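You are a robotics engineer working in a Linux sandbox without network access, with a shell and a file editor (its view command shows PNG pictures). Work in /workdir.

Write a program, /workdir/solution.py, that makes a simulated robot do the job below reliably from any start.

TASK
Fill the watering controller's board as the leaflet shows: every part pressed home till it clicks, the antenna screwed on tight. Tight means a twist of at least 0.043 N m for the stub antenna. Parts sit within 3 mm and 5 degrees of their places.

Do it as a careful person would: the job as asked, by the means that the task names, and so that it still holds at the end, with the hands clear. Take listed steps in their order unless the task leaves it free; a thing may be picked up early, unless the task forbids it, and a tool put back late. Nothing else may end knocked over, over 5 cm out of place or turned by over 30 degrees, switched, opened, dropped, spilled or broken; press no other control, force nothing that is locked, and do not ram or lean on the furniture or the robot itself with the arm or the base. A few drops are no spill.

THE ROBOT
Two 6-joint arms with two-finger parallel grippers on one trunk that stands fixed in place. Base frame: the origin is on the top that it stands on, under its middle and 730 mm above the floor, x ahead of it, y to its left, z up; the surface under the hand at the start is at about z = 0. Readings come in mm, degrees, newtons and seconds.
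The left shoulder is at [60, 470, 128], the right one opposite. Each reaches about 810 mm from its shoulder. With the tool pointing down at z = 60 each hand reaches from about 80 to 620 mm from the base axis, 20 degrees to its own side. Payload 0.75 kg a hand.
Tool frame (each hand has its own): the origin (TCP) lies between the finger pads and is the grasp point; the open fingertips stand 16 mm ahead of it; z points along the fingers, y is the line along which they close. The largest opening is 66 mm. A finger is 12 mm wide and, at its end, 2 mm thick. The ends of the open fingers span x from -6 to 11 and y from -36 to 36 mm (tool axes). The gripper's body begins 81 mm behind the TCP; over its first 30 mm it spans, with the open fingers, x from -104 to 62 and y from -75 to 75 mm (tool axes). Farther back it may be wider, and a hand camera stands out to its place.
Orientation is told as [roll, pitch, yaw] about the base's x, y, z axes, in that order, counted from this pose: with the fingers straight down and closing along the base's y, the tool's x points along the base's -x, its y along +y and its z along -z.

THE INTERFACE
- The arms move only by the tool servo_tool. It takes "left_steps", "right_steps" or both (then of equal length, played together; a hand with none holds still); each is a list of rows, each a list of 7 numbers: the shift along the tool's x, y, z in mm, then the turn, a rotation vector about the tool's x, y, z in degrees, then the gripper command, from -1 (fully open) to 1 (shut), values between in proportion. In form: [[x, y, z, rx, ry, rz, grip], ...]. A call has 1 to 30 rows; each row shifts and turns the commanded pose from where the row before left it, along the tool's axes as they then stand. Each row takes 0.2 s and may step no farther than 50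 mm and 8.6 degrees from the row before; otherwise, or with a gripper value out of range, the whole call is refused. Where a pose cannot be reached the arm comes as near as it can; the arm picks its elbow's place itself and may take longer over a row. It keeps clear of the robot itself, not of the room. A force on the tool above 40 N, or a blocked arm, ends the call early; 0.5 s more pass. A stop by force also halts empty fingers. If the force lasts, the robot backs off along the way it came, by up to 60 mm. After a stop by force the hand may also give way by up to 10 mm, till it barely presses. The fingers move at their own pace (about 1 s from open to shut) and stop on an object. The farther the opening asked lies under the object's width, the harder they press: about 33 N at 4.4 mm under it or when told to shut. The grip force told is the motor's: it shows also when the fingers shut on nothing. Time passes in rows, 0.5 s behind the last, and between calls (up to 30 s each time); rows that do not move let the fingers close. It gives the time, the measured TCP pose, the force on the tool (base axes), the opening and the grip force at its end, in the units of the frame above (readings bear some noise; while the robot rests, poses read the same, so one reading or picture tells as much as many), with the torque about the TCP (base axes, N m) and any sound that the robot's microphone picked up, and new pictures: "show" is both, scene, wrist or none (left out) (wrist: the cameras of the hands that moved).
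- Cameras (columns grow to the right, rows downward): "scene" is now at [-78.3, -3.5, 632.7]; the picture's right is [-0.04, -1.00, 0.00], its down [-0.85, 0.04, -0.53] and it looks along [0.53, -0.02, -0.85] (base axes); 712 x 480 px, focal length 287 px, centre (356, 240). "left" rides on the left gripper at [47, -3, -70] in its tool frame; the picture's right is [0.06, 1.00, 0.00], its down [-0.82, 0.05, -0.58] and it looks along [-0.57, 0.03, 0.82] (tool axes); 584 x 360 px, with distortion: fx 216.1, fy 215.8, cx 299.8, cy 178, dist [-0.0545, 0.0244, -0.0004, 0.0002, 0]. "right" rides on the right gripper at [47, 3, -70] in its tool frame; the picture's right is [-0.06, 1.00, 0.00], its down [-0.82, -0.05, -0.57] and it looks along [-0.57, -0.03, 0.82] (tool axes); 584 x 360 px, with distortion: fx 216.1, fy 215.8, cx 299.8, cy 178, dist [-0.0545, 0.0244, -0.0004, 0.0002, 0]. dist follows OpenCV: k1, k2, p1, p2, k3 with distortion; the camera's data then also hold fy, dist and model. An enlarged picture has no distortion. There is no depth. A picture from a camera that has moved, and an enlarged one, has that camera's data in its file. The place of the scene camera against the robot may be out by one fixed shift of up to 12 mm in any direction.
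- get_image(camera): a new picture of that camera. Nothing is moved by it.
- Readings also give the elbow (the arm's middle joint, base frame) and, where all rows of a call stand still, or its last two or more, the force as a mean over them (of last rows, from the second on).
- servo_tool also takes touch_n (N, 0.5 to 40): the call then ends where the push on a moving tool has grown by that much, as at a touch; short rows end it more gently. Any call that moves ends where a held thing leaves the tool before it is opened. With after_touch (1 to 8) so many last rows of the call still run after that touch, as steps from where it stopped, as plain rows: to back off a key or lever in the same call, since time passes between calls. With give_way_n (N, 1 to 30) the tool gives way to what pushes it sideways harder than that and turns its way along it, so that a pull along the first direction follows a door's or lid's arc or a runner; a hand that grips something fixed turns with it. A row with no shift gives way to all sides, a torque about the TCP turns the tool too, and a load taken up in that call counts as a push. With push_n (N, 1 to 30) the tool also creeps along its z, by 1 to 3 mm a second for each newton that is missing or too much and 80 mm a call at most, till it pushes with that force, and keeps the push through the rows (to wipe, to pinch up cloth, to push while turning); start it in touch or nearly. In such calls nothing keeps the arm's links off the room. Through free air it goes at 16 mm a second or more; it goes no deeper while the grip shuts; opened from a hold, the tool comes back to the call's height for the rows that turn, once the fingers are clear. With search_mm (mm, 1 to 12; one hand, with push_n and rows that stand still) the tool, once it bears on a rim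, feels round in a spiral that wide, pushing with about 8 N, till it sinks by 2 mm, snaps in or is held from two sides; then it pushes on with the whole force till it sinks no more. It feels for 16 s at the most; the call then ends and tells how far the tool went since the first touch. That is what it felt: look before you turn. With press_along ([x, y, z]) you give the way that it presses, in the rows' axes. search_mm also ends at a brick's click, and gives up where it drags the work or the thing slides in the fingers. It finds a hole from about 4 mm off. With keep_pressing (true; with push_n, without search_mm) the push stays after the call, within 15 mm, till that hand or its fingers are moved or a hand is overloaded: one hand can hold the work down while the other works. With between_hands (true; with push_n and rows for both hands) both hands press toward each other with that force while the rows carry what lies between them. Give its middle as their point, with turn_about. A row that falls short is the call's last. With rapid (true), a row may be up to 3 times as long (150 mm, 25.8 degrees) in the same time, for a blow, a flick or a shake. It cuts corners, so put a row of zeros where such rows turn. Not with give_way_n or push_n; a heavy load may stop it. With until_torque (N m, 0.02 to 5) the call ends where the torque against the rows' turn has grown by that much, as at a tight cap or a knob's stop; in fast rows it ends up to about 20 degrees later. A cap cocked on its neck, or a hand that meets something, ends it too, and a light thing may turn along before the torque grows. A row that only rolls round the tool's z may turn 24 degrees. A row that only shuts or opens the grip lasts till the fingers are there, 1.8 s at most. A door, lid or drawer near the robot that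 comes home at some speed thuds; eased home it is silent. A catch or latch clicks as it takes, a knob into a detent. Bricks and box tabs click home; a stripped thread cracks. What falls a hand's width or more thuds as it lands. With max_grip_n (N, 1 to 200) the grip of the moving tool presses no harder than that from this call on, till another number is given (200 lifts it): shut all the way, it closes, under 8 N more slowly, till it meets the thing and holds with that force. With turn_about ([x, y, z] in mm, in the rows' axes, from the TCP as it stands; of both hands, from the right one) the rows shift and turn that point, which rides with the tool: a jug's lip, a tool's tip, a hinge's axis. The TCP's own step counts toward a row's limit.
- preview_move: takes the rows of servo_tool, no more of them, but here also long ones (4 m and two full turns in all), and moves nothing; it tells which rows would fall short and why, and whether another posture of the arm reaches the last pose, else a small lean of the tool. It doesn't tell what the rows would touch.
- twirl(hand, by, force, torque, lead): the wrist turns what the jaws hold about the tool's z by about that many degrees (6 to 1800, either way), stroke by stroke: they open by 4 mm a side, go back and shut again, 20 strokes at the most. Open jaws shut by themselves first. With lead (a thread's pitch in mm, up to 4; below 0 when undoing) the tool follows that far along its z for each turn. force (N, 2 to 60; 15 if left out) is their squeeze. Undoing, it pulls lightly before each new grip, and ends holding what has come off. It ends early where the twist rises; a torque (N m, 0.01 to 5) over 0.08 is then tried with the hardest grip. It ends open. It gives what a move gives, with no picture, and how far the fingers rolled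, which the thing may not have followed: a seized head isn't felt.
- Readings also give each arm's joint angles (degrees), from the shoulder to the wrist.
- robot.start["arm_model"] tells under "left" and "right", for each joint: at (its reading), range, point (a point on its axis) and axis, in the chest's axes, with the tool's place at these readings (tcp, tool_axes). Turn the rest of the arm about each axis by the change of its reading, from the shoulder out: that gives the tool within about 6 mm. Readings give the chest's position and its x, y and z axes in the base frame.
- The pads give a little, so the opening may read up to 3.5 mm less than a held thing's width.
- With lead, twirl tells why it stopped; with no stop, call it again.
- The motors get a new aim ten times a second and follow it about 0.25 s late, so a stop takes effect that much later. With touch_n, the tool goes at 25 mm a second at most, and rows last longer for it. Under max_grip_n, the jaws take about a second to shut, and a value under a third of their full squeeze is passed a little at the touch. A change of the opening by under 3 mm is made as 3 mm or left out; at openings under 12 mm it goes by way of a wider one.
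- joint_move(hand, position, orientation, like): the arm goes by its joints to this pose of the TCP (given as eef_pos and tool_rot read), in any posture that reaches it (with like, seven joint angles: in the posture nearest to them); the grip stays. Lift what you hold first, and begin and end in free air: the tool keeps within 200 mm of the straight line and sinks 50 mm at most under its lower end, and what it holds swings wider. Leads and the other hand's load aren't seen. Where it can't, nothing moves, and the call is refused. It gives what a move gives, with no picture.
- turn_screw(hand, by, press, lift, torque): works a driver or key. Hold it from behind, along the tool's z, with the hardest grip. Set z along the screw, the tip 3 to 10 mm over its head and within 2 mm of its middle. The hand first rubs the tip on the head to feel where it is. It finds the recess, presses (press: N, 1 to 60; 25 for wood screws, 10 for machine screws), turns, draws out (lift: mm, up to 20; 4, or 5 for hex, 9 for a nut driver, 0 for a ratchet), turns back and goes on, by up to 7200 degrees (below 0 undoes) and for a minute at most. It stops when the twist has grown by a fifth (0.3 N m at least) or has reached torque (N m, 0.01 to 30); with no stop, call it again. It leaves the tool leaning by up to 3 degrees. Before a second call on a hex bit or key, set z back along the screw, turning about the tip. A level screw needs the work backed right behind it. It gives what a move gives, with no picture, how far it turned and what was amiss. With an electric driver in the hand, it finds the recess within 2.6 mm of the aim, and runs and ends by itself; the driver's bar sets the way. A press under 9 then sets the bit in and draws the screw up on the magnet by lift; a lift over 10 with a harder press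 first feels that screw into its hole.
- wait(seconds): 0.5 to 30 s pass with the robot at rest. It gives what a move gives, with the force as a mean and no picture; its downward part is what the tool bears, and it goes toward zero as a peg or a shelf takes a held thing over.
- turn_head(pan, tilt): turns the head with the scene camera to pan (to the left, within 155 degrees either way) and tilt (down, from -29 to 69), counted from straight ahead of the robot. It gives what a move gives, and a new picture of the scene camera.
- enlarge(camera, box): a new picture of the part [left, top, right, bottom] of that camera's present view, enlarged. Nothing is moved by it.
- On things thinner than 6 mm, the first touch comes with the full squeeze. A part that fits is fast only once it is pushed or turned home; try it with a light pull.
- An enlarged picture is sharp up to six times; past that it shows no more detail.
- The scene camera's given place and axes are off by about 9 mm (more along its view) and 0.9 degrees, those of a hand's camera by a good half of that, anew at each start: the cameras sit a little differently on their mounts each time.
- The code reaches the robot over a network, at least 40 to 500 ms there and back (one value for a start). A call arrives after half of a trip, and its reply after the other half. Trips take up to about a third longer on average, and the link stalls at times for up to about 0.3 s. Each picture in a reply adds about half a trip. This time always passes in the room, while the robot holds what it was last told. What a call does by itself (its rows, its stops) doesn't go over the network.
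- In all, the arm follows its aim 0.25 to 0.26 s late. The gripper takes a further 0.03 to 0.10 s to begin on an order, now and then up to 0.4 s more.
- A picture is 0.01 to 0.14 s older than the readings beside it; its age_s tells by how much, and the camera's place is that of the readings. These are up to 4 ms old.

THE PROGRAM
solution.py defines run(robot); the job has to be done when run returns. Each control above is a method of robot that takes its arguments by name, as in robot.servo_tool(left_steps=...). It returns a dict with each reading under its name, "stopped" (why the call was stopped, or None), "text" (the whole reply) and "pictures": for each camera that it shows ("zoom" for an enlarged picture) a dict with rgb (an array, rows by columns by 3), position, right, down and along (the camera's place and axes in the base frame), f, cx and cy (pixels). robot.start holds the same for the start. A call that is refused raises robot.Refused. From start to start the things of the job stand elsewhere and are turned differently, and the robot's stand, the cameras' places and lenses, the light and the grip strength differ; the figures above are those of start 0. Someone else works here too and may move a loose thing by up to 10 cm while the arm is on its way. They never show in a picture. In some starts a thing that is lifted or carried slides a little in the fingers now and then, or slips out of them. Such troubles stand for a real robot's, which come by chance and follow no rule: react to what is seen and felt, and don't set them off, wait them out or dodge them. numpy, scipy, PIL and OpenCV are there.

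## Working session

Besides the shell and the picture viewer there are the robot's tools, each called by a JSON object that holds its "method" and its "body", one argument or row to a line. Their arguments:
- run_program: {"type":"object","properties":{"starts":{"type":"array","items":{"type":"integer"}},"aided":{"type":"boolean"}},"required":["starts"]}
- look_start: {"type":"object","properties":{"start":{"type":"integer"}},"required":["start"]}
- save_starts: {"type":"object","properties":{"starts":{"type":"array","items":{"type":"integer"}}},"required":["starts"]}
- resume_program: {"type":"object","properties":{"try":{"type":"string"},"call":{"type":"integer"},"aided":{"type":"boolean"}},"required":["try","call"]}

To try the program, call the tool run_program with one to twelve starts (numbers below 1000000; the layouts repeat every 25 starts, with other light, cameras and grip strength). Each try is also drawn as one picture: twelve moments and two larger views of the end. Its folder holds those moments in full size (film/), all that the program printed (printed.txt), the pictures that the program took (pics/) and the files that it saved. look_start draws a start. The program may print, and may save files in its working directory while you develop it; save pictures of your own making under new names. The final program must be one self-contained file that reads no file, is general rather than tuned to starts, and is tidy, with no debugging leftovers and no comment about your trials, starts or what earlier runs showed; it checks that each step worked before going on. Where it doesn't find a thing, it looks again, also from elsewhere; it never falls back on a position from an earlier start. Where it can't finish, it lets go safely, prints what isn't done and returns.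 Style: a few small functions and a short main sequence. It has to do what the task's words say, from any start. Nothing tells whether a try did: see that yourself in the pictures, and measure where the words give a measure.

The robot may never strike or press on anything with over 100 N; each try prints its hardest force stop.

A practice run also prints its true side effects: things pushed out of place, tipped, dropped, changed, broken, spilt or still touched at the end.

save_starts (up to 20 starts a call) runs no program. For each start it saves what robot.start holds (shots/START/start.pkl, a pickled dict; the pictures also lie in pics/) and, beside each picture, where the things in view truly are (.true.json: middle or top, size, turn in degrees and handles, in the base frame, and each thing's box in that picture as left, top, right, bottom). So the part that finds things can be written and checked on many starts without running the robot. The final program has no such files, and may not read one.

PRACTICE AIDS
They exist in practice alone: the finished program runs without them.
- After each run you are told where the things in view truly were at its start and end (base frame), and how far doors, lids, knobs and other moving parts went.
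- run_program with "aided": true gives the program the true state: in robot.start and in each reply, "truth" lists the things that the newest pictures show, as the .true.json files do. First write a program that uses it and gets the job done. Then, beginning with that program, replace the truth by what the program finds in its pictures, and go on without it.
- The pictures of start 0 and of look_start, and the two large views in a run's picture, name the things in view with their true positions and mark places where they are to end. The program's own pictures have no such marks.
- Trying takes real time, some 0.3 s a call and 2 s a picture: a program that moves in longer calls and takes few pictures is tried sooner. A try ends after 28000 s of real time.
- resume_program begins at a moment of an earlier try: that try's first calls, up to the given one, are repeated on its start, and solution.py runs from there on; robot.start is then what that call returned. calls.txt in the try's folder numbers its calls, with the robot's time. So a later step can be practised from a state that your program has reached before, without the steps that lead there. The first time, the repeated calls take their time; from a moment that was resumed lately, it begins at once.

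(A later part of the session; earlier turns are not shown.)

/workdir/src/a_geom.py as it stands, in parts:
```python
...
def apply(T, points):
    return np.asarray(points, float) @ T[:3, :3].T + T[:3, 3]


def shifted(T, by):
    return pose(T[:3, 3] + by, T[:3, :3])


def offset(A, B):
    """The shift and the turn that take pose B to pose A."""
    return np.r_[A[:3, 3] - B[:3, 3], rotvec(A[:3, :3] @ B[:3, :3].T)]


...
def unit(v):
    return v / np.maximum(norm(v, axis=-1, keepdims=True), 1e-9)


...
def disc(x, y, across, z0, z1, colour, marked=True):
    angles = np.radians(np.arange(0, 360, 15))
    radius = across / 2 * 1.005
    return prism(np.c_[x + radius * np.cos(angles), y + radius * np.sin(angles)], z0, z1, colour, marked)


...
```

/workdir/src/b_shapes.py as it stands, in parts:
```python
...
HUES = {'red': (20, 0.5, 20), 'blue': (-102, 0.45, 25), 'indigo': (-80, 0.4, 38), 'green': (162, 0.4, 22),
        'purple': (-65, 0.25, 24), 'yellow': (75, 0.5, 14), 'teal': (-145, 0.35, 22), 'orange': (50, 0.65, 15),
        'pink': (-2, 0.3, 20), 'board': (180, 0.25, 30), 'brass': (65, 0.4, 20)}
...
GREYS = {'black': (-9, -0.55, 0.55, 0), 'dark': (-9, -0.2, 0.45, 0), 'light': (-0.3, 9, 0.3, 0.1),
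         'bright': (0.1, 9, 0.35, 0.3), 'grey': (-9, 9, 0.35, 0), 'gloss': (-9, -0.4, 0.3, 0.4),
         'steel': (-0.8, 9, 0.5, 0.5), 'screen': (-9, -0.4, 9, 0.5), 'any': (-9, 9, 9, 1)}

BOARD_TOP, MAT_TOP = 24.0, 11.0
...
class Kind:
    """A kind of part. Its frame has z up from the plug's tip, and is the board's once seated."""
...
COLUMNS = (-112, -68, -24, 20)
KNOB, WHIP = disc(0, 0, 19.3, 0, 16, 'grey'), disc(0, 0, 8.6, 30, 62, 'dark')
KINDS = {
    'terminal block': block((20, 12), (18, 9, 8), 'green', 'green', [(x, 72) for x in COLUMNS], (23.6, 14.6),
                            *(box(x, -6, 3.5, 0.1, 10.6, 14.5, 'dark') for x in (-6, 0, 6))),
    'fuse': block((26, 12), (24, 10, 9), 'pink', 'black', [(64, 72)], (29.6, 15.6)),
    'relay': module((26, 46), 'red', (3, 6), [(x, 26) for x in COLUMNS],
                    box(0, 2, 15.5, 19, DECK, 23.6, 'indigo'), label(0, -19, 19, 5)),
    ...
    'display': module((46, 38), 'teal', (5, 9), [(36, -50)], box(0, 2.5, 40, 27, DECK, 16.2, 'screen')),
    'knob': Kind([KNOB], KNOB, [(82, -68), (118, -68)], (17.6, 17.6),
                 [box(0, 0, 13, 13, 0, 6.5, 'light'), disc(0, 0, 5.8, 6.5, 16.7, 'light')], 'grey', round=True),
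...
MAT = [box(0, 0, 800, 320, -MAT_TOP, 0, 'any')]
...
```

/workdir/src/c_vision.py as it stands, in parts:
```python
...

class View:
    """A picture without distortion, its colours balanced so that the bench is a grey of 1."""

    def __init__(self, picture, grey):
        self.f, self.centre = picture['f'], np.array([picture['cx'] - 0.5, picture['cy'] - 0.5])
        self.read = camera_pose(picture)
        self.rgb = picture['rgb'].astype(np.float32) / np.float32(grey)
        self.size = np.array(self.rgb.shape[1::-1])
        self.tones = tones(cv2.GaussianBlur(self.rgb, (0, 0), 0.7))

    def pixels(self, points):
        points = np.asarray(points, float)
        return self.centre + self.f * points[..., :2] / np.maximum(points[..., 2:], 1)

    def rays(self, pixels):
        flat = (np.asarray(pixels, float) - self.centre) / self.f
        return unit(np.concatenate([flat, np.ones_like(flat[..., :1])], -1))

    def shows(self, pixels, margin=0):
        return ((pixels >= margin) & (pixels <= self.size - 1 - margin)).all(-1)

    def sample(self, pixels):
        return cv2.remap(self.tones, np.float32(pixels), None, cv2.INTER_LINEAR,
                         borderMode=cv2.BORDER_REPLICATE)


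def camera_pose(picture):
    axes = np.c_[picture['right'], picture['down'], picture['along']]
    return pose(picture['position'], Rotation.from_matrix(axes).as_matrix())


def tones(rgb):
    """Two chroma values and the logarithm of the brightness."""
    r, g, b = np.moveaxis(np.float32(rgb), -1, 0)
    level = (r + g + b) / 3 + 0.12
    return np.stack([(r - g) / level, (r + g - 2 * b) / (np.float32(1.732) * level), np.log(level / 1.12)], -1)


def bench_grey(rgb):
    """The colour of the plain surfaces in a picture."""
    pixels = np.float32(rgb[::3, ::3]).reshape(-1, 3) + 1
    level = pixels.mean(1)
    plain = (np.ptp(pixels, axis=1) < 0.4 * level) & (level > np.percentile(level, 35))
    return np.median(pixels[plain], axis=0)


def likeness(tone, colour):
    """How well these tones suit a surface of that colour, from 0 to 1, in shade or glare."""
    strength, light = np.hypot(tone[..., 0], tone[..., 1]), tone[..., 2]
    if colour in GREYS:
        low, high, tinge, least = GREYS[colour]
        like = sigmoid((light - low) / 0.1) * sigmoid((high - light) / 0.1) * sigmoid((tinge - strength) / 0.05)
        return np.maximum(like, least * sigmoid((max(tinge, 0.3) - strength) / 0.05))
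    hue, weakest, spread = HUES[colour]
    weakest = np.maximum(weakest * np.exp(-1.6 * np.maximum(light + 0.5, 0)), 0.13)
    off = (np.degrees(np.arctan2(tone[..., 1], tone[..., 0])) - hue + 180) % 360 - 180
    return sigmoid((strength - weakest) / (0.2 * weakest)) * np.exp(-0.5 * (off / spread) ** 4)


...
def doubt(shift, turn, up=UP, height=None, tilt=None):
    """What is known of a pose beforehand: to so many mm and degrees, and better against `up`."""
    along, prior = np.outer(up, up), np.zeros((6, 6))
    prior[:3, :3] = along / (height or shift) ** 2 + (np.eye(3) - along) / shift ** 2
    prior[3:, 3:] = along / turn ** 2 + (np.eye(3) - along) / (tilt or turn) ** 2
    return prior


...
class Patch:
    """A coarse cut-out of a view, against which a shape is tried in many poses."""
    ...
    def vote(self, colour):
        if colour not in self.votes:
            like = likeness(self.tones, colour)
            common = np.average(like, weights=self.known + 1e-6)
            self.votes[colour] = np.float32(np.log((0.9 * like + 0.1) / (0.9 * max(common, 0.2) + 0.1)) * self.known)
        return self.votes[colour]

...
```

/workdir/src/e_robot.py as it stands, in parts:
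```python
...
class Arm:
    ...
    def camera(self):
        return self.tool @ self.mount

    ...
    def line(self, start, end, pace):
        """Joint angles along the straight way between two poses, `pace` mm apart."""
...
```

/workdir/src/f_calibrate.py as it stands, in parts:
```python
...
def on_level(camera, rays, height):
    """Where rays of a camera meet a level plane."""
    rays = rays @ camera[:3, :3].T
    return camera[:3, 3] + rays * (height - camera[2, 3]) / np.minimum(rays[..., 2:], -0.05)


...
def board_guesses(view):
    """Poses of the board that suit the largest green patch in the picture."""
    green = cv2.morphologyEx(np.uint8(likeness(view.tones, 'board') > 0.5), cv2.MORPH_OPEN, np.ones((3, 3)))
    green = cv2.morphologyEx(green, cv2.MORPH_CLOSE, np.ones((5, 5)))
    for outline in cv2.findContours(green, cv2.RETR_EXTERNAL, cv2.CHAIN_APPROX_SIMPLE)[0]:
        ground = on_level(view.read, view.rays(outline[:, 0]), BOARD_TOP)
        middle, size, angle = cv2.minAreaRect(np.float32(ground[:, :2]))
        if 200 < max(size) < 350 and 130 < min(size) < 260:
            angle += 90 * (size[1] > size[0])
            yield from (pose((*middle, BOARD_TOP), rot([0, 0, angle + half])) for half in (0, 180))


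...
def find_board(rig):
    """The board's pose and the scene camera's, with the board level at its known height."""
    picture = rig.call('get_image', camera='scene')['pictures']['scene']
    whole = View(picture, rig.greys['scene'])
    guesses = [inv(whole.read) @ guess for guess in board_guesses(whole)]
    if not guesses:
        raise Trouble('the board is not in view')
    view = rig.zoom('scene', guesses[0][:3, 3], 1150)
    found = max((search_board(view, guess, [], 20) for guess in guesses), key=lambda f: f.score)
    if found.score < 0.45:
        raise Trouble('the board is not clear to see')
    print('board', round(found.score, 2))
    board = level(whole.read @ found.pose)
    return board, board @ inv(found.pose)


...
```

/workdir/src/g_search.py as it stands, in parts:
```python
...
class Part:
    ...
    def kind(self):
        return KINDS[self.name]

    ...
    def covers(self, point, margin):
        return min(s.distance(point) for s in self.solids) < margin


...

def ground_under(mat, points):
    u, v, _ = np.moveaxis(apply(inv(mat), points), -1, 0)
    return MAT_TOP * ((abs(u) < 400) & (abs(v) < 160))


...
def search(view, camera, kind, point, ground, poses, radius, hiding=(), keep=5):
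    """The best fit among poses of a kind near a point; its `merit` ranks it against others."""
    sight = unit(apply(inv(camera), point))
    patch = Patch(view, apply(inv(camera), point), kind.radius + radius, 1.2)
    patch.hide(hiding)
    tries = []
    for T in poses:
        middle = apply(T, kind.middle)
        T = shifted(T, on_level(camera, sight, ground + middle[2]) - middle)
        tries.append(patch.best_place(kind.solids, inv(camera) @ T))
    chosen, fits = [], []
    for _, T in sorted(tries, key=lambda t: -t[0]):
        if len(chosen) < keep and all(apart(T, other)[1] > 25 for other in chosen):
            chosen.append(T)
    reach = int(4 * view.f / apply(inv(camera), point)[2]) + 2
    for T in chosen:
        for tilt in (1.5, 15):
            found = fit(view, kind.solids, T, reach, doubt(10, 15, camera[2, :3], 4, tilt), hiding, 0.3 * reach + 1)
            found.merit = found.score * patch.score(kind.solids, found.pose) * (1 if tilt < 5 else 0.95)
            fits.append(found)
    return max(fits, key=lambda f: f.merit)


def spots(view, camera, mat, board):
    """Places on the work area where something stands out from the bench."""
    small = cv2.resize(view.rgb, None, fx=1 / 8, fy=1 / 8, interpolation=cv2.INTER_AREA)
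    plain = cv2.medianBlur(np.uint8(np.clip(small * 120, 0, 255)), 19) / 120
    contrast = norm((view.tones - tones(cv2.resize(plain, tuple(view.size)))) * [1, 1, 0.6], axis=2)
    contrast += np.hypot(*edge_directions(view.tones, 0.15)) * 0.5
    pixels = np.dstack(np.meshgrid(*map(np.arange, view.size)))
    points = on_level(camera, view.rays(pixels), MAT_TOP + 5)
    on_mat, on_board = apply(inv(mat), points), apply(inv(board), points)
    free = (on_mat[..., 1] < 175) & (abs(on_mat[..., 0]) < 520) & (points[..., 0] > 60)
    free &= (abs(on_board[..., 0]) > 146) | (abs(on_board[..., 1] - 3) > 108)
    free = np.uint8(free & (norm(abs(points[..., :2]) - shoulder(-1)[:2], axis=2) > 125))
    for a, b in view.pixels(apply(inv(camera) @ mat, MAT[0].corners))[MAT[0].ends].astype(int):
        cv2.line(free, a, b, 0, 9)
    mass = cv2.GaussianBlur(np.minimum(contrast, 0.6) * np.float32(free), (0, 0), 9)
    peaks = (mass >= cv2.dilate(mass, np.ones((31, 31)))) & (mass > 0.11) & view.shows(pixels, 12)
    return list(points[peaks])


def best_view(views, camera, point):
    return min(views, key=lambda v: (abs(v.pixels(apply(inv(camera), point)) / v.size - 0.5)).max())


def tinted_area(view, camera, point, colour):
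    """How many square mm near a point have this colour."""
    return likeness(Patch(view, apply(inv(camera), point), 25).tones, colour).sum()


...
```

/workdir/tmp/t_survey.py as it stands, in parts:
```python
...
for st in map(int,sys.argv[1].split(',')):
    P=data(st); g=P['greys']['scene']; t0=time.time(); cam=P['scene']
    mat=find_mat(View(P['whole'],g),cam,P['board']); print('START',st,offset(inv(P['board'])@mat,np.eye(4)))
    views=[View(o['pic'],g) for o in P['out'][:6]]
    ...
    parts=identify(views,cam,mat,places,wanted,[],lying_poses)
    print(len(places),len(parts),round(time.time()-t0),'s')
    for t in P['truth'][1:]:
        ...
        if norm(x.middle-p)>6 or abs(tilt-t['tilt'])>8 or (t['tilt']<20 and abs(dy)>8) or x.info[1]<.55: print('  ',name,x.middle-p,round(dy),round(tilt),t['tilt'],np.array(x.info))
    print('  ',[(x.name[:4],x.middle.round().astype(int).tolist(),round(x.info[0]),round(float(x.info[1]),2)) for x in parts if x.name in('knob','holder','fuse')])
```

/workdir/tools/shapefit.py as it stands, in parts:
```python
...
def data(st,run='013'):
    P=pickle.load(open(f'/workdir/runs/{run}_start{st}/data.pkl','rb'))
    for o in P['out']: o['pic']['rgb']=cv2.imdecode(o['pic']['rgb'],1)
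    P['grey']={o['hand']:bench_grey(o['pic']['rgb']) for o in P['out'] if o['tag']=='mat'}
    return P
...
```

View /workdir/tmp/a.png

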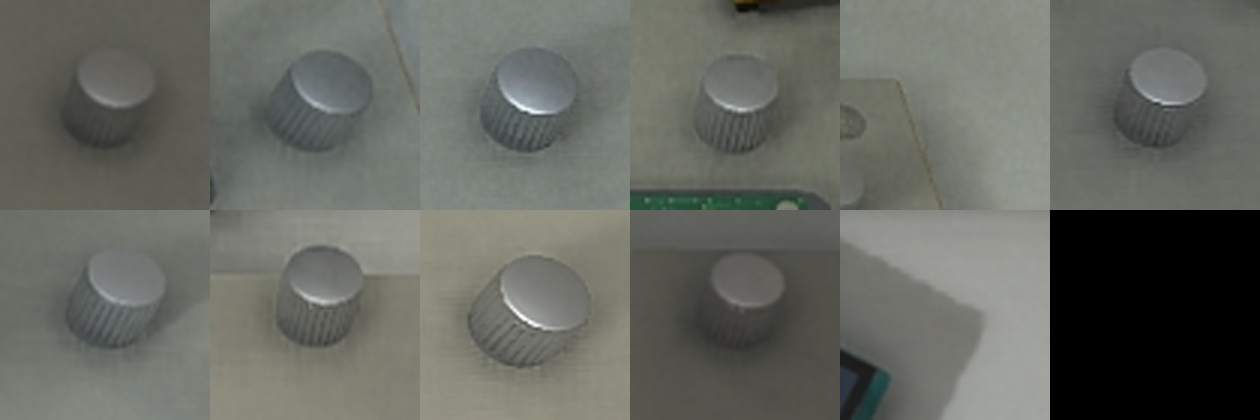

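View /workdir/tmp/b.png

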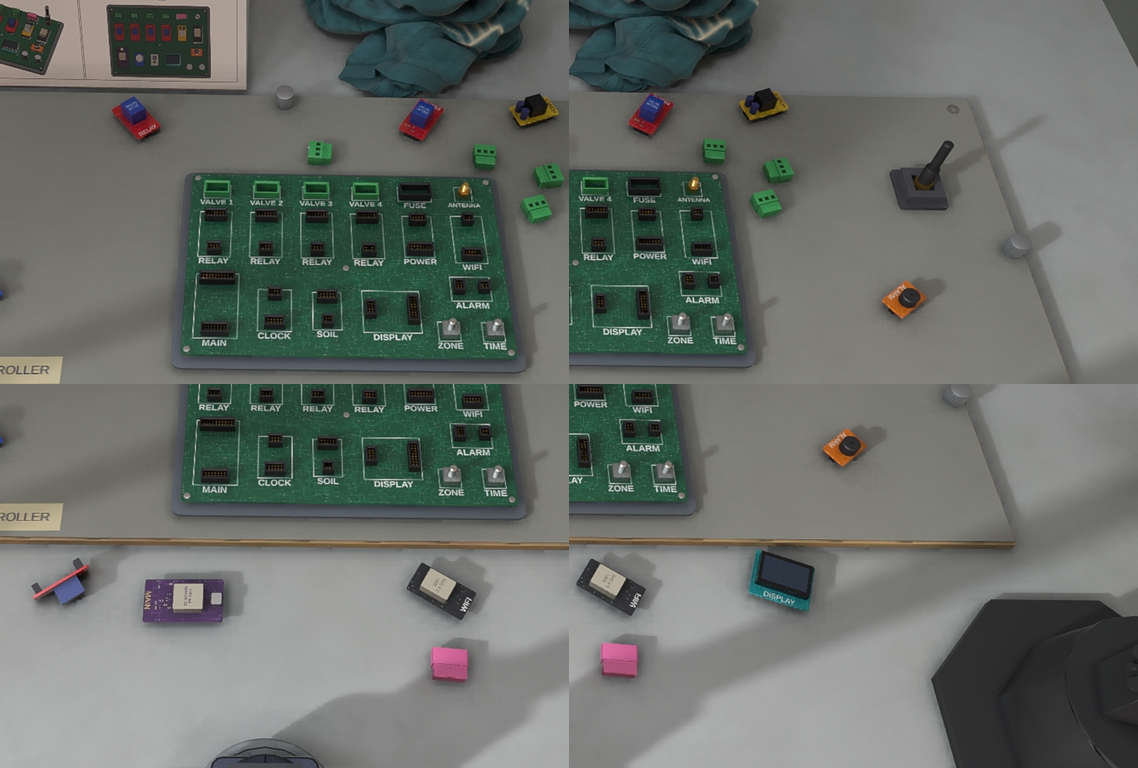

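```bash
cd /workdir && python - <<'E'
s=open('src/b_shapes.py').read()
s=s.replace("'steel': (-0.8, 9, 0.5, 0.5),","'steel': (-0.8, 9, 0.5, 0.5), 'shade': (-9, -0.12, 0.3, 0.4),\n         'plain': (-0.4, 9, 0.25, 0.3),")
s=s.replace("KNOB, WHIP = disc(0, 0, 19.3, 0, 16, 'grey')","KNOB, WHIP = disc(0, 0, 19.3, 0, 16, 'shade')")
s=s.replace("Kind([KNOB], KNOB, [(82, -68), (118, -68)], (17.6, 17.6),","Kind([KNOB, disc(0, 0, 19.3, 16, 16.02, 'light', False), disc(0, 0, 14, 16, 16.04, 'plain', False)],\n                 KNOB, [(82, -68), (118, -68)], (17.6, 17.6),")
open('src/b_shapes.py','w').write(s)
s=open('src/c_vision.py').read()
a=s.index("class View:"); b=s.index("    def pixels(self")
s=s[:a]+'''class View:
    """A picture without distortion, its colours balanced so that the bench is a grey of 1."""

    def __init__(self, picture, grey):
        self.picture, self.grey = picture, grey
        self.f, self.centre = picture['f'], np.array([picture['cx'] - 0.5, picture['cy'] - 0.5])
        self.rgb = picture['rgb'].astype(np.float32) / np.float32(grey)
        self.size = np.array(self.rgb.shape[1::-1])
        self.tones = tones(cv2.GaussianBlur(self.rgb, (0, 0), 0.7))

    def around(self, point, radius):
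        """The part of the picture near a point, balanced on the bench right there."""
        low, high = (np.clip(self.pixels(point) + way * radius * self.f / point[2], 10 + 10 * way,
                             self.size - 10 + 10 * way).astype(int) for way in (-1, 1))
        rgb = self.picture['rgb'][low[1]:high[1], low[0]:high[0]]
        cx, cy = self.centre + 0.5 - low
        return View(dict(self.picture, rgb=rgb, cx=cx, cy=cy), bench_grey(rgb, self.grey))

'''+s[b:]
a=s.index("def bench_grey"); b=s.index("def likeness")
s=s[:a]+'''def bench_grey(rgb, usual=None):
    """The colour of the plain surfaces in a picture; the usual one where there are too few."""
    pixels = np.float32(rgb[::3, ::3]).reshape(-1, 3) + 1
    balanced = pixels if usual is None else pixels / usual
    level = balanced.mean(1)
    plain = (np.ptp(balanced, axis=1) < 0.4 * level) & (level > np.percentile(level, 35))
    return np.median(pixels[plain], axis=0) if usual is None or plain.mean() > 0.25 else usual


'''+s[b:]
s=s.replace("            like = likeness(self.tones, colour)\n","            like = likeness(self.tones, colour) * (1 - np.hypot(*self.lines) * (colour == 'plain'))\n")
open('src/c_vision.py','w').write(s)
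s=open('src/f_calibrate.py').read()
s=s.replace("on_level(view.read,","on_level(camera_pose(view.picture),").replace("whole.read","camera_pose(picture)")
s=s.replace("np.uint8(likeness(view.tones, 'board') > 0.5)","np.uint8(green)").replace("    green = cv2.morphologyEx(np.uint8(green)","    green = (likeness(view.tones, 'board') > 0.5) & (norm(view.tones[..., :2], axis=2) > 0.25)\n    green = cv2.morphologyEx(np.uint8(green)")
open('src/f_calibrate.py','w').write(s)
s=open('src/g_search.py').read()
s=s.replace("doubt(10, 15, camera[2, :3], 4, tilt)","doubt(10, 15, camera[2, :3], height, tilt)").replace("for tilt in (1.5, 15):","for height, tilt in ((1, 1.5), (3, 15)):")
s=s.replace("""    for a, b in view.pixels(apply(inv(camera) @ mat, MAT[0].corners))[MAT[0].ends].astype(int):
        cv2.line(free, a, b, 0, 9)
""","""    front = apply(inv(camera) @ mat, [(u, -160, -MAT_TOP / 2) for u in (-400, 400)])
    cv2.line(free, *view.pixels(front).astype(int), 0, 11)
""").replace("(mass > 0.11)","(mass > 0.09)")
a=s.index("def tinted_area")
s=s[:a]+'''def grounded(part, eye, mat):
    """The part slid along the line of sight till it just touches the mat or the table."""
    sight, skin = unit(part.middle - eye), apply(part.pose, part.kind.skin)
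    for depth in np.arange(25, -25, -0.5):
        points = skin + depth * sight
        if (points[:, 2] > ground_under(mat, points, -3) - 0.5).all():
            break
    return Part(part.name, shifted(part.pose, depth * sight))


def identify(views, camera, mat, places, wanted, known, poses_of):
    """Parts of the wanted kinds at these places, the most telling fits first."""
    found, wanted = [], list(wanted)
    for names in ({n for n in wanted if KINDS[n].colour in HUES}, {n for n in wanted if KINDS[n].colour in GREYS}):
        candidates, poses = [], {name: poses_of(KINDS[name]) for name in names}
        for point in places:
            if any(part.covers(point, 6) for part in known + found):
                continue
            view = best_view(views, camera, point).around(apply(inv(camera), point), 75)
            near = Patch(view, apply(inv(camera), point), 22).tones
            for name in sorted(n for n in names if likeness(near, KINDS[n].colour).sum() > 60):
                seen = search(view, camera, KINDS[name], point, ground_under(mat, point), poses[name], 20, keep=3)
                candidates.append((seen, grounded(Part(name, camera @ seen.pose), camera[:3, 3], mat)))
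        for seen, part in sorted(candidates, key=lambda c: -c[0].merit):
            part.info = seen.merit, seen.score
            clash = any(other.covers(part.middle, 4) or part.covers(other.middle, 4) for other in known + found)
            if part.name in wanted and seen.score > 0.5 and apply(inv(mat), part.middle)[1] < 165 and not clash:
                wanted.remove(part.name)
                found.append(part)
            elif not clash and seen.score > .5 and apply(inv(mat), part.middle)[1] < 165: LEFT[part.name] = max(LEFT.get(part.name, 0), round(seen.merit))
    return found
'''
s=s.replace("def ground_under(mat, points):","def ground_under(mat, points, margin=0):").replace("(abs(u) < 400) & (abs(v) < 160)","(abs(u) < 400 + margin) & (abs(v) < 160 + margin)")
open('src/g_search.py','w').write(s)
s=open('tmp/t_survey.py').read()
s=s.replace("    P=data(st);","    LEFT={}; P=data(st);").replace("print(len(places),len(parts),round(time.time()-t0),'s')","print(len(places),len(parts),round(time.time()-t0),'s',{k[:4]:v for k,v in LEFT.items()},{x.name[:4]:round(x.info[0]) for x in parts if x.name[:4] in('wire','soil','alar')})").replace("print('START',st,offset(inv(P['board'])@mat,np.eye(4)))","print('START',st,end=' ')").replace("if x.name in('knob','holder','fuse')","if x.name in('knob',)")
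open('tmp/t_survey.py','w').write(s)
E
export OMP_NUM_THREADS=1 OPENBLAS_NUM_THREADS=1; time (python tmp/t_survey.py 0,4,12,13 > tmp/o1 2>&1 & python tmp/t_survey.py 5,17,18,23 > tmp/o2 2>&1; wait); cat tmp/o1 tmp/o2 | head -60
```

```text
START 0 52 19 63 s {'wire': 282, 'soil': 166} {'alar': 908, 'wire': 653, 'soil': 587}
   wireless board [-2.66  3.31  4.34] -2 1 17 [653.02   0.65]
   [('knob', [453, -251, 19], 221, 0.71), ('knob', [402, -300, 19], 136, 0.56)]
START 4 35 19 42 s {'disp': 327, 'term': 169, 'wire': 311} {'alar': 993, 'soil': 738, 'wire': 690}
   [('knob', [367, -383, 19], 158, 0.59), ('knob', [325, -225, 19], 126, 0.53)]
START 12 47 19 60 s {'term': 134, 'wire': 217, 'soil': 160, 'knob': 98} {'alar': 994, 'wire': 1050, 'soil': 701}
   [('knob', [462, -144, 19], 185, 0.66), ('knob', [489, -384, 19], 114, 0.56)]
START 13 51 19 64 s {'wire': 197, 'soil': 117} {'alar': 878, 'wire': 1110, 'soil': 709}
   [('knob', [532, 0, 19], 167, 0.65), ('knob', [326, 306, 21], 68, 0.52)]
START 5 37 19 41 s {'wire': 141, 'soil': 59} {'alar': 618, 'wire': 1083, 'soil': 517}
   [('knob', [505, -273, 19], 141, 0.54), ('knob', [508, -363, 19], 123, 0.51)]
START 17 49 19 65 s {'wire': 342, 'soil': 143, 'knob': 63} {'alar': 853, 'soil': 605, 'wire': 581}
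   [('knob', [456, -253, 19], 245, 0.74), ('knob', [446, -348, 19], 161, 0.64)]
START 18 41 19 46 s {'powe': 225, 'wire': 230, 'soil': 123} {'alar': 959, 'wire': 1161, 'soil': 449}
   [('knob', [455, -172, 19], 197, 0.68), ('knob', [273, -370, 19], 144, 0.6)]
START 23 55 19 70 s {'term': 252, 'wire': 307, 'knob': 60} {'alar': 965, 'wire': 1134, 'soil': 283}
   [('knob', [504, -236, 19], 221, 0.68), ('knob', [186, 44, 9], 129, 0.62)]
real	3m50.756s
user	7m30.520s
sys	0m0.471s
```

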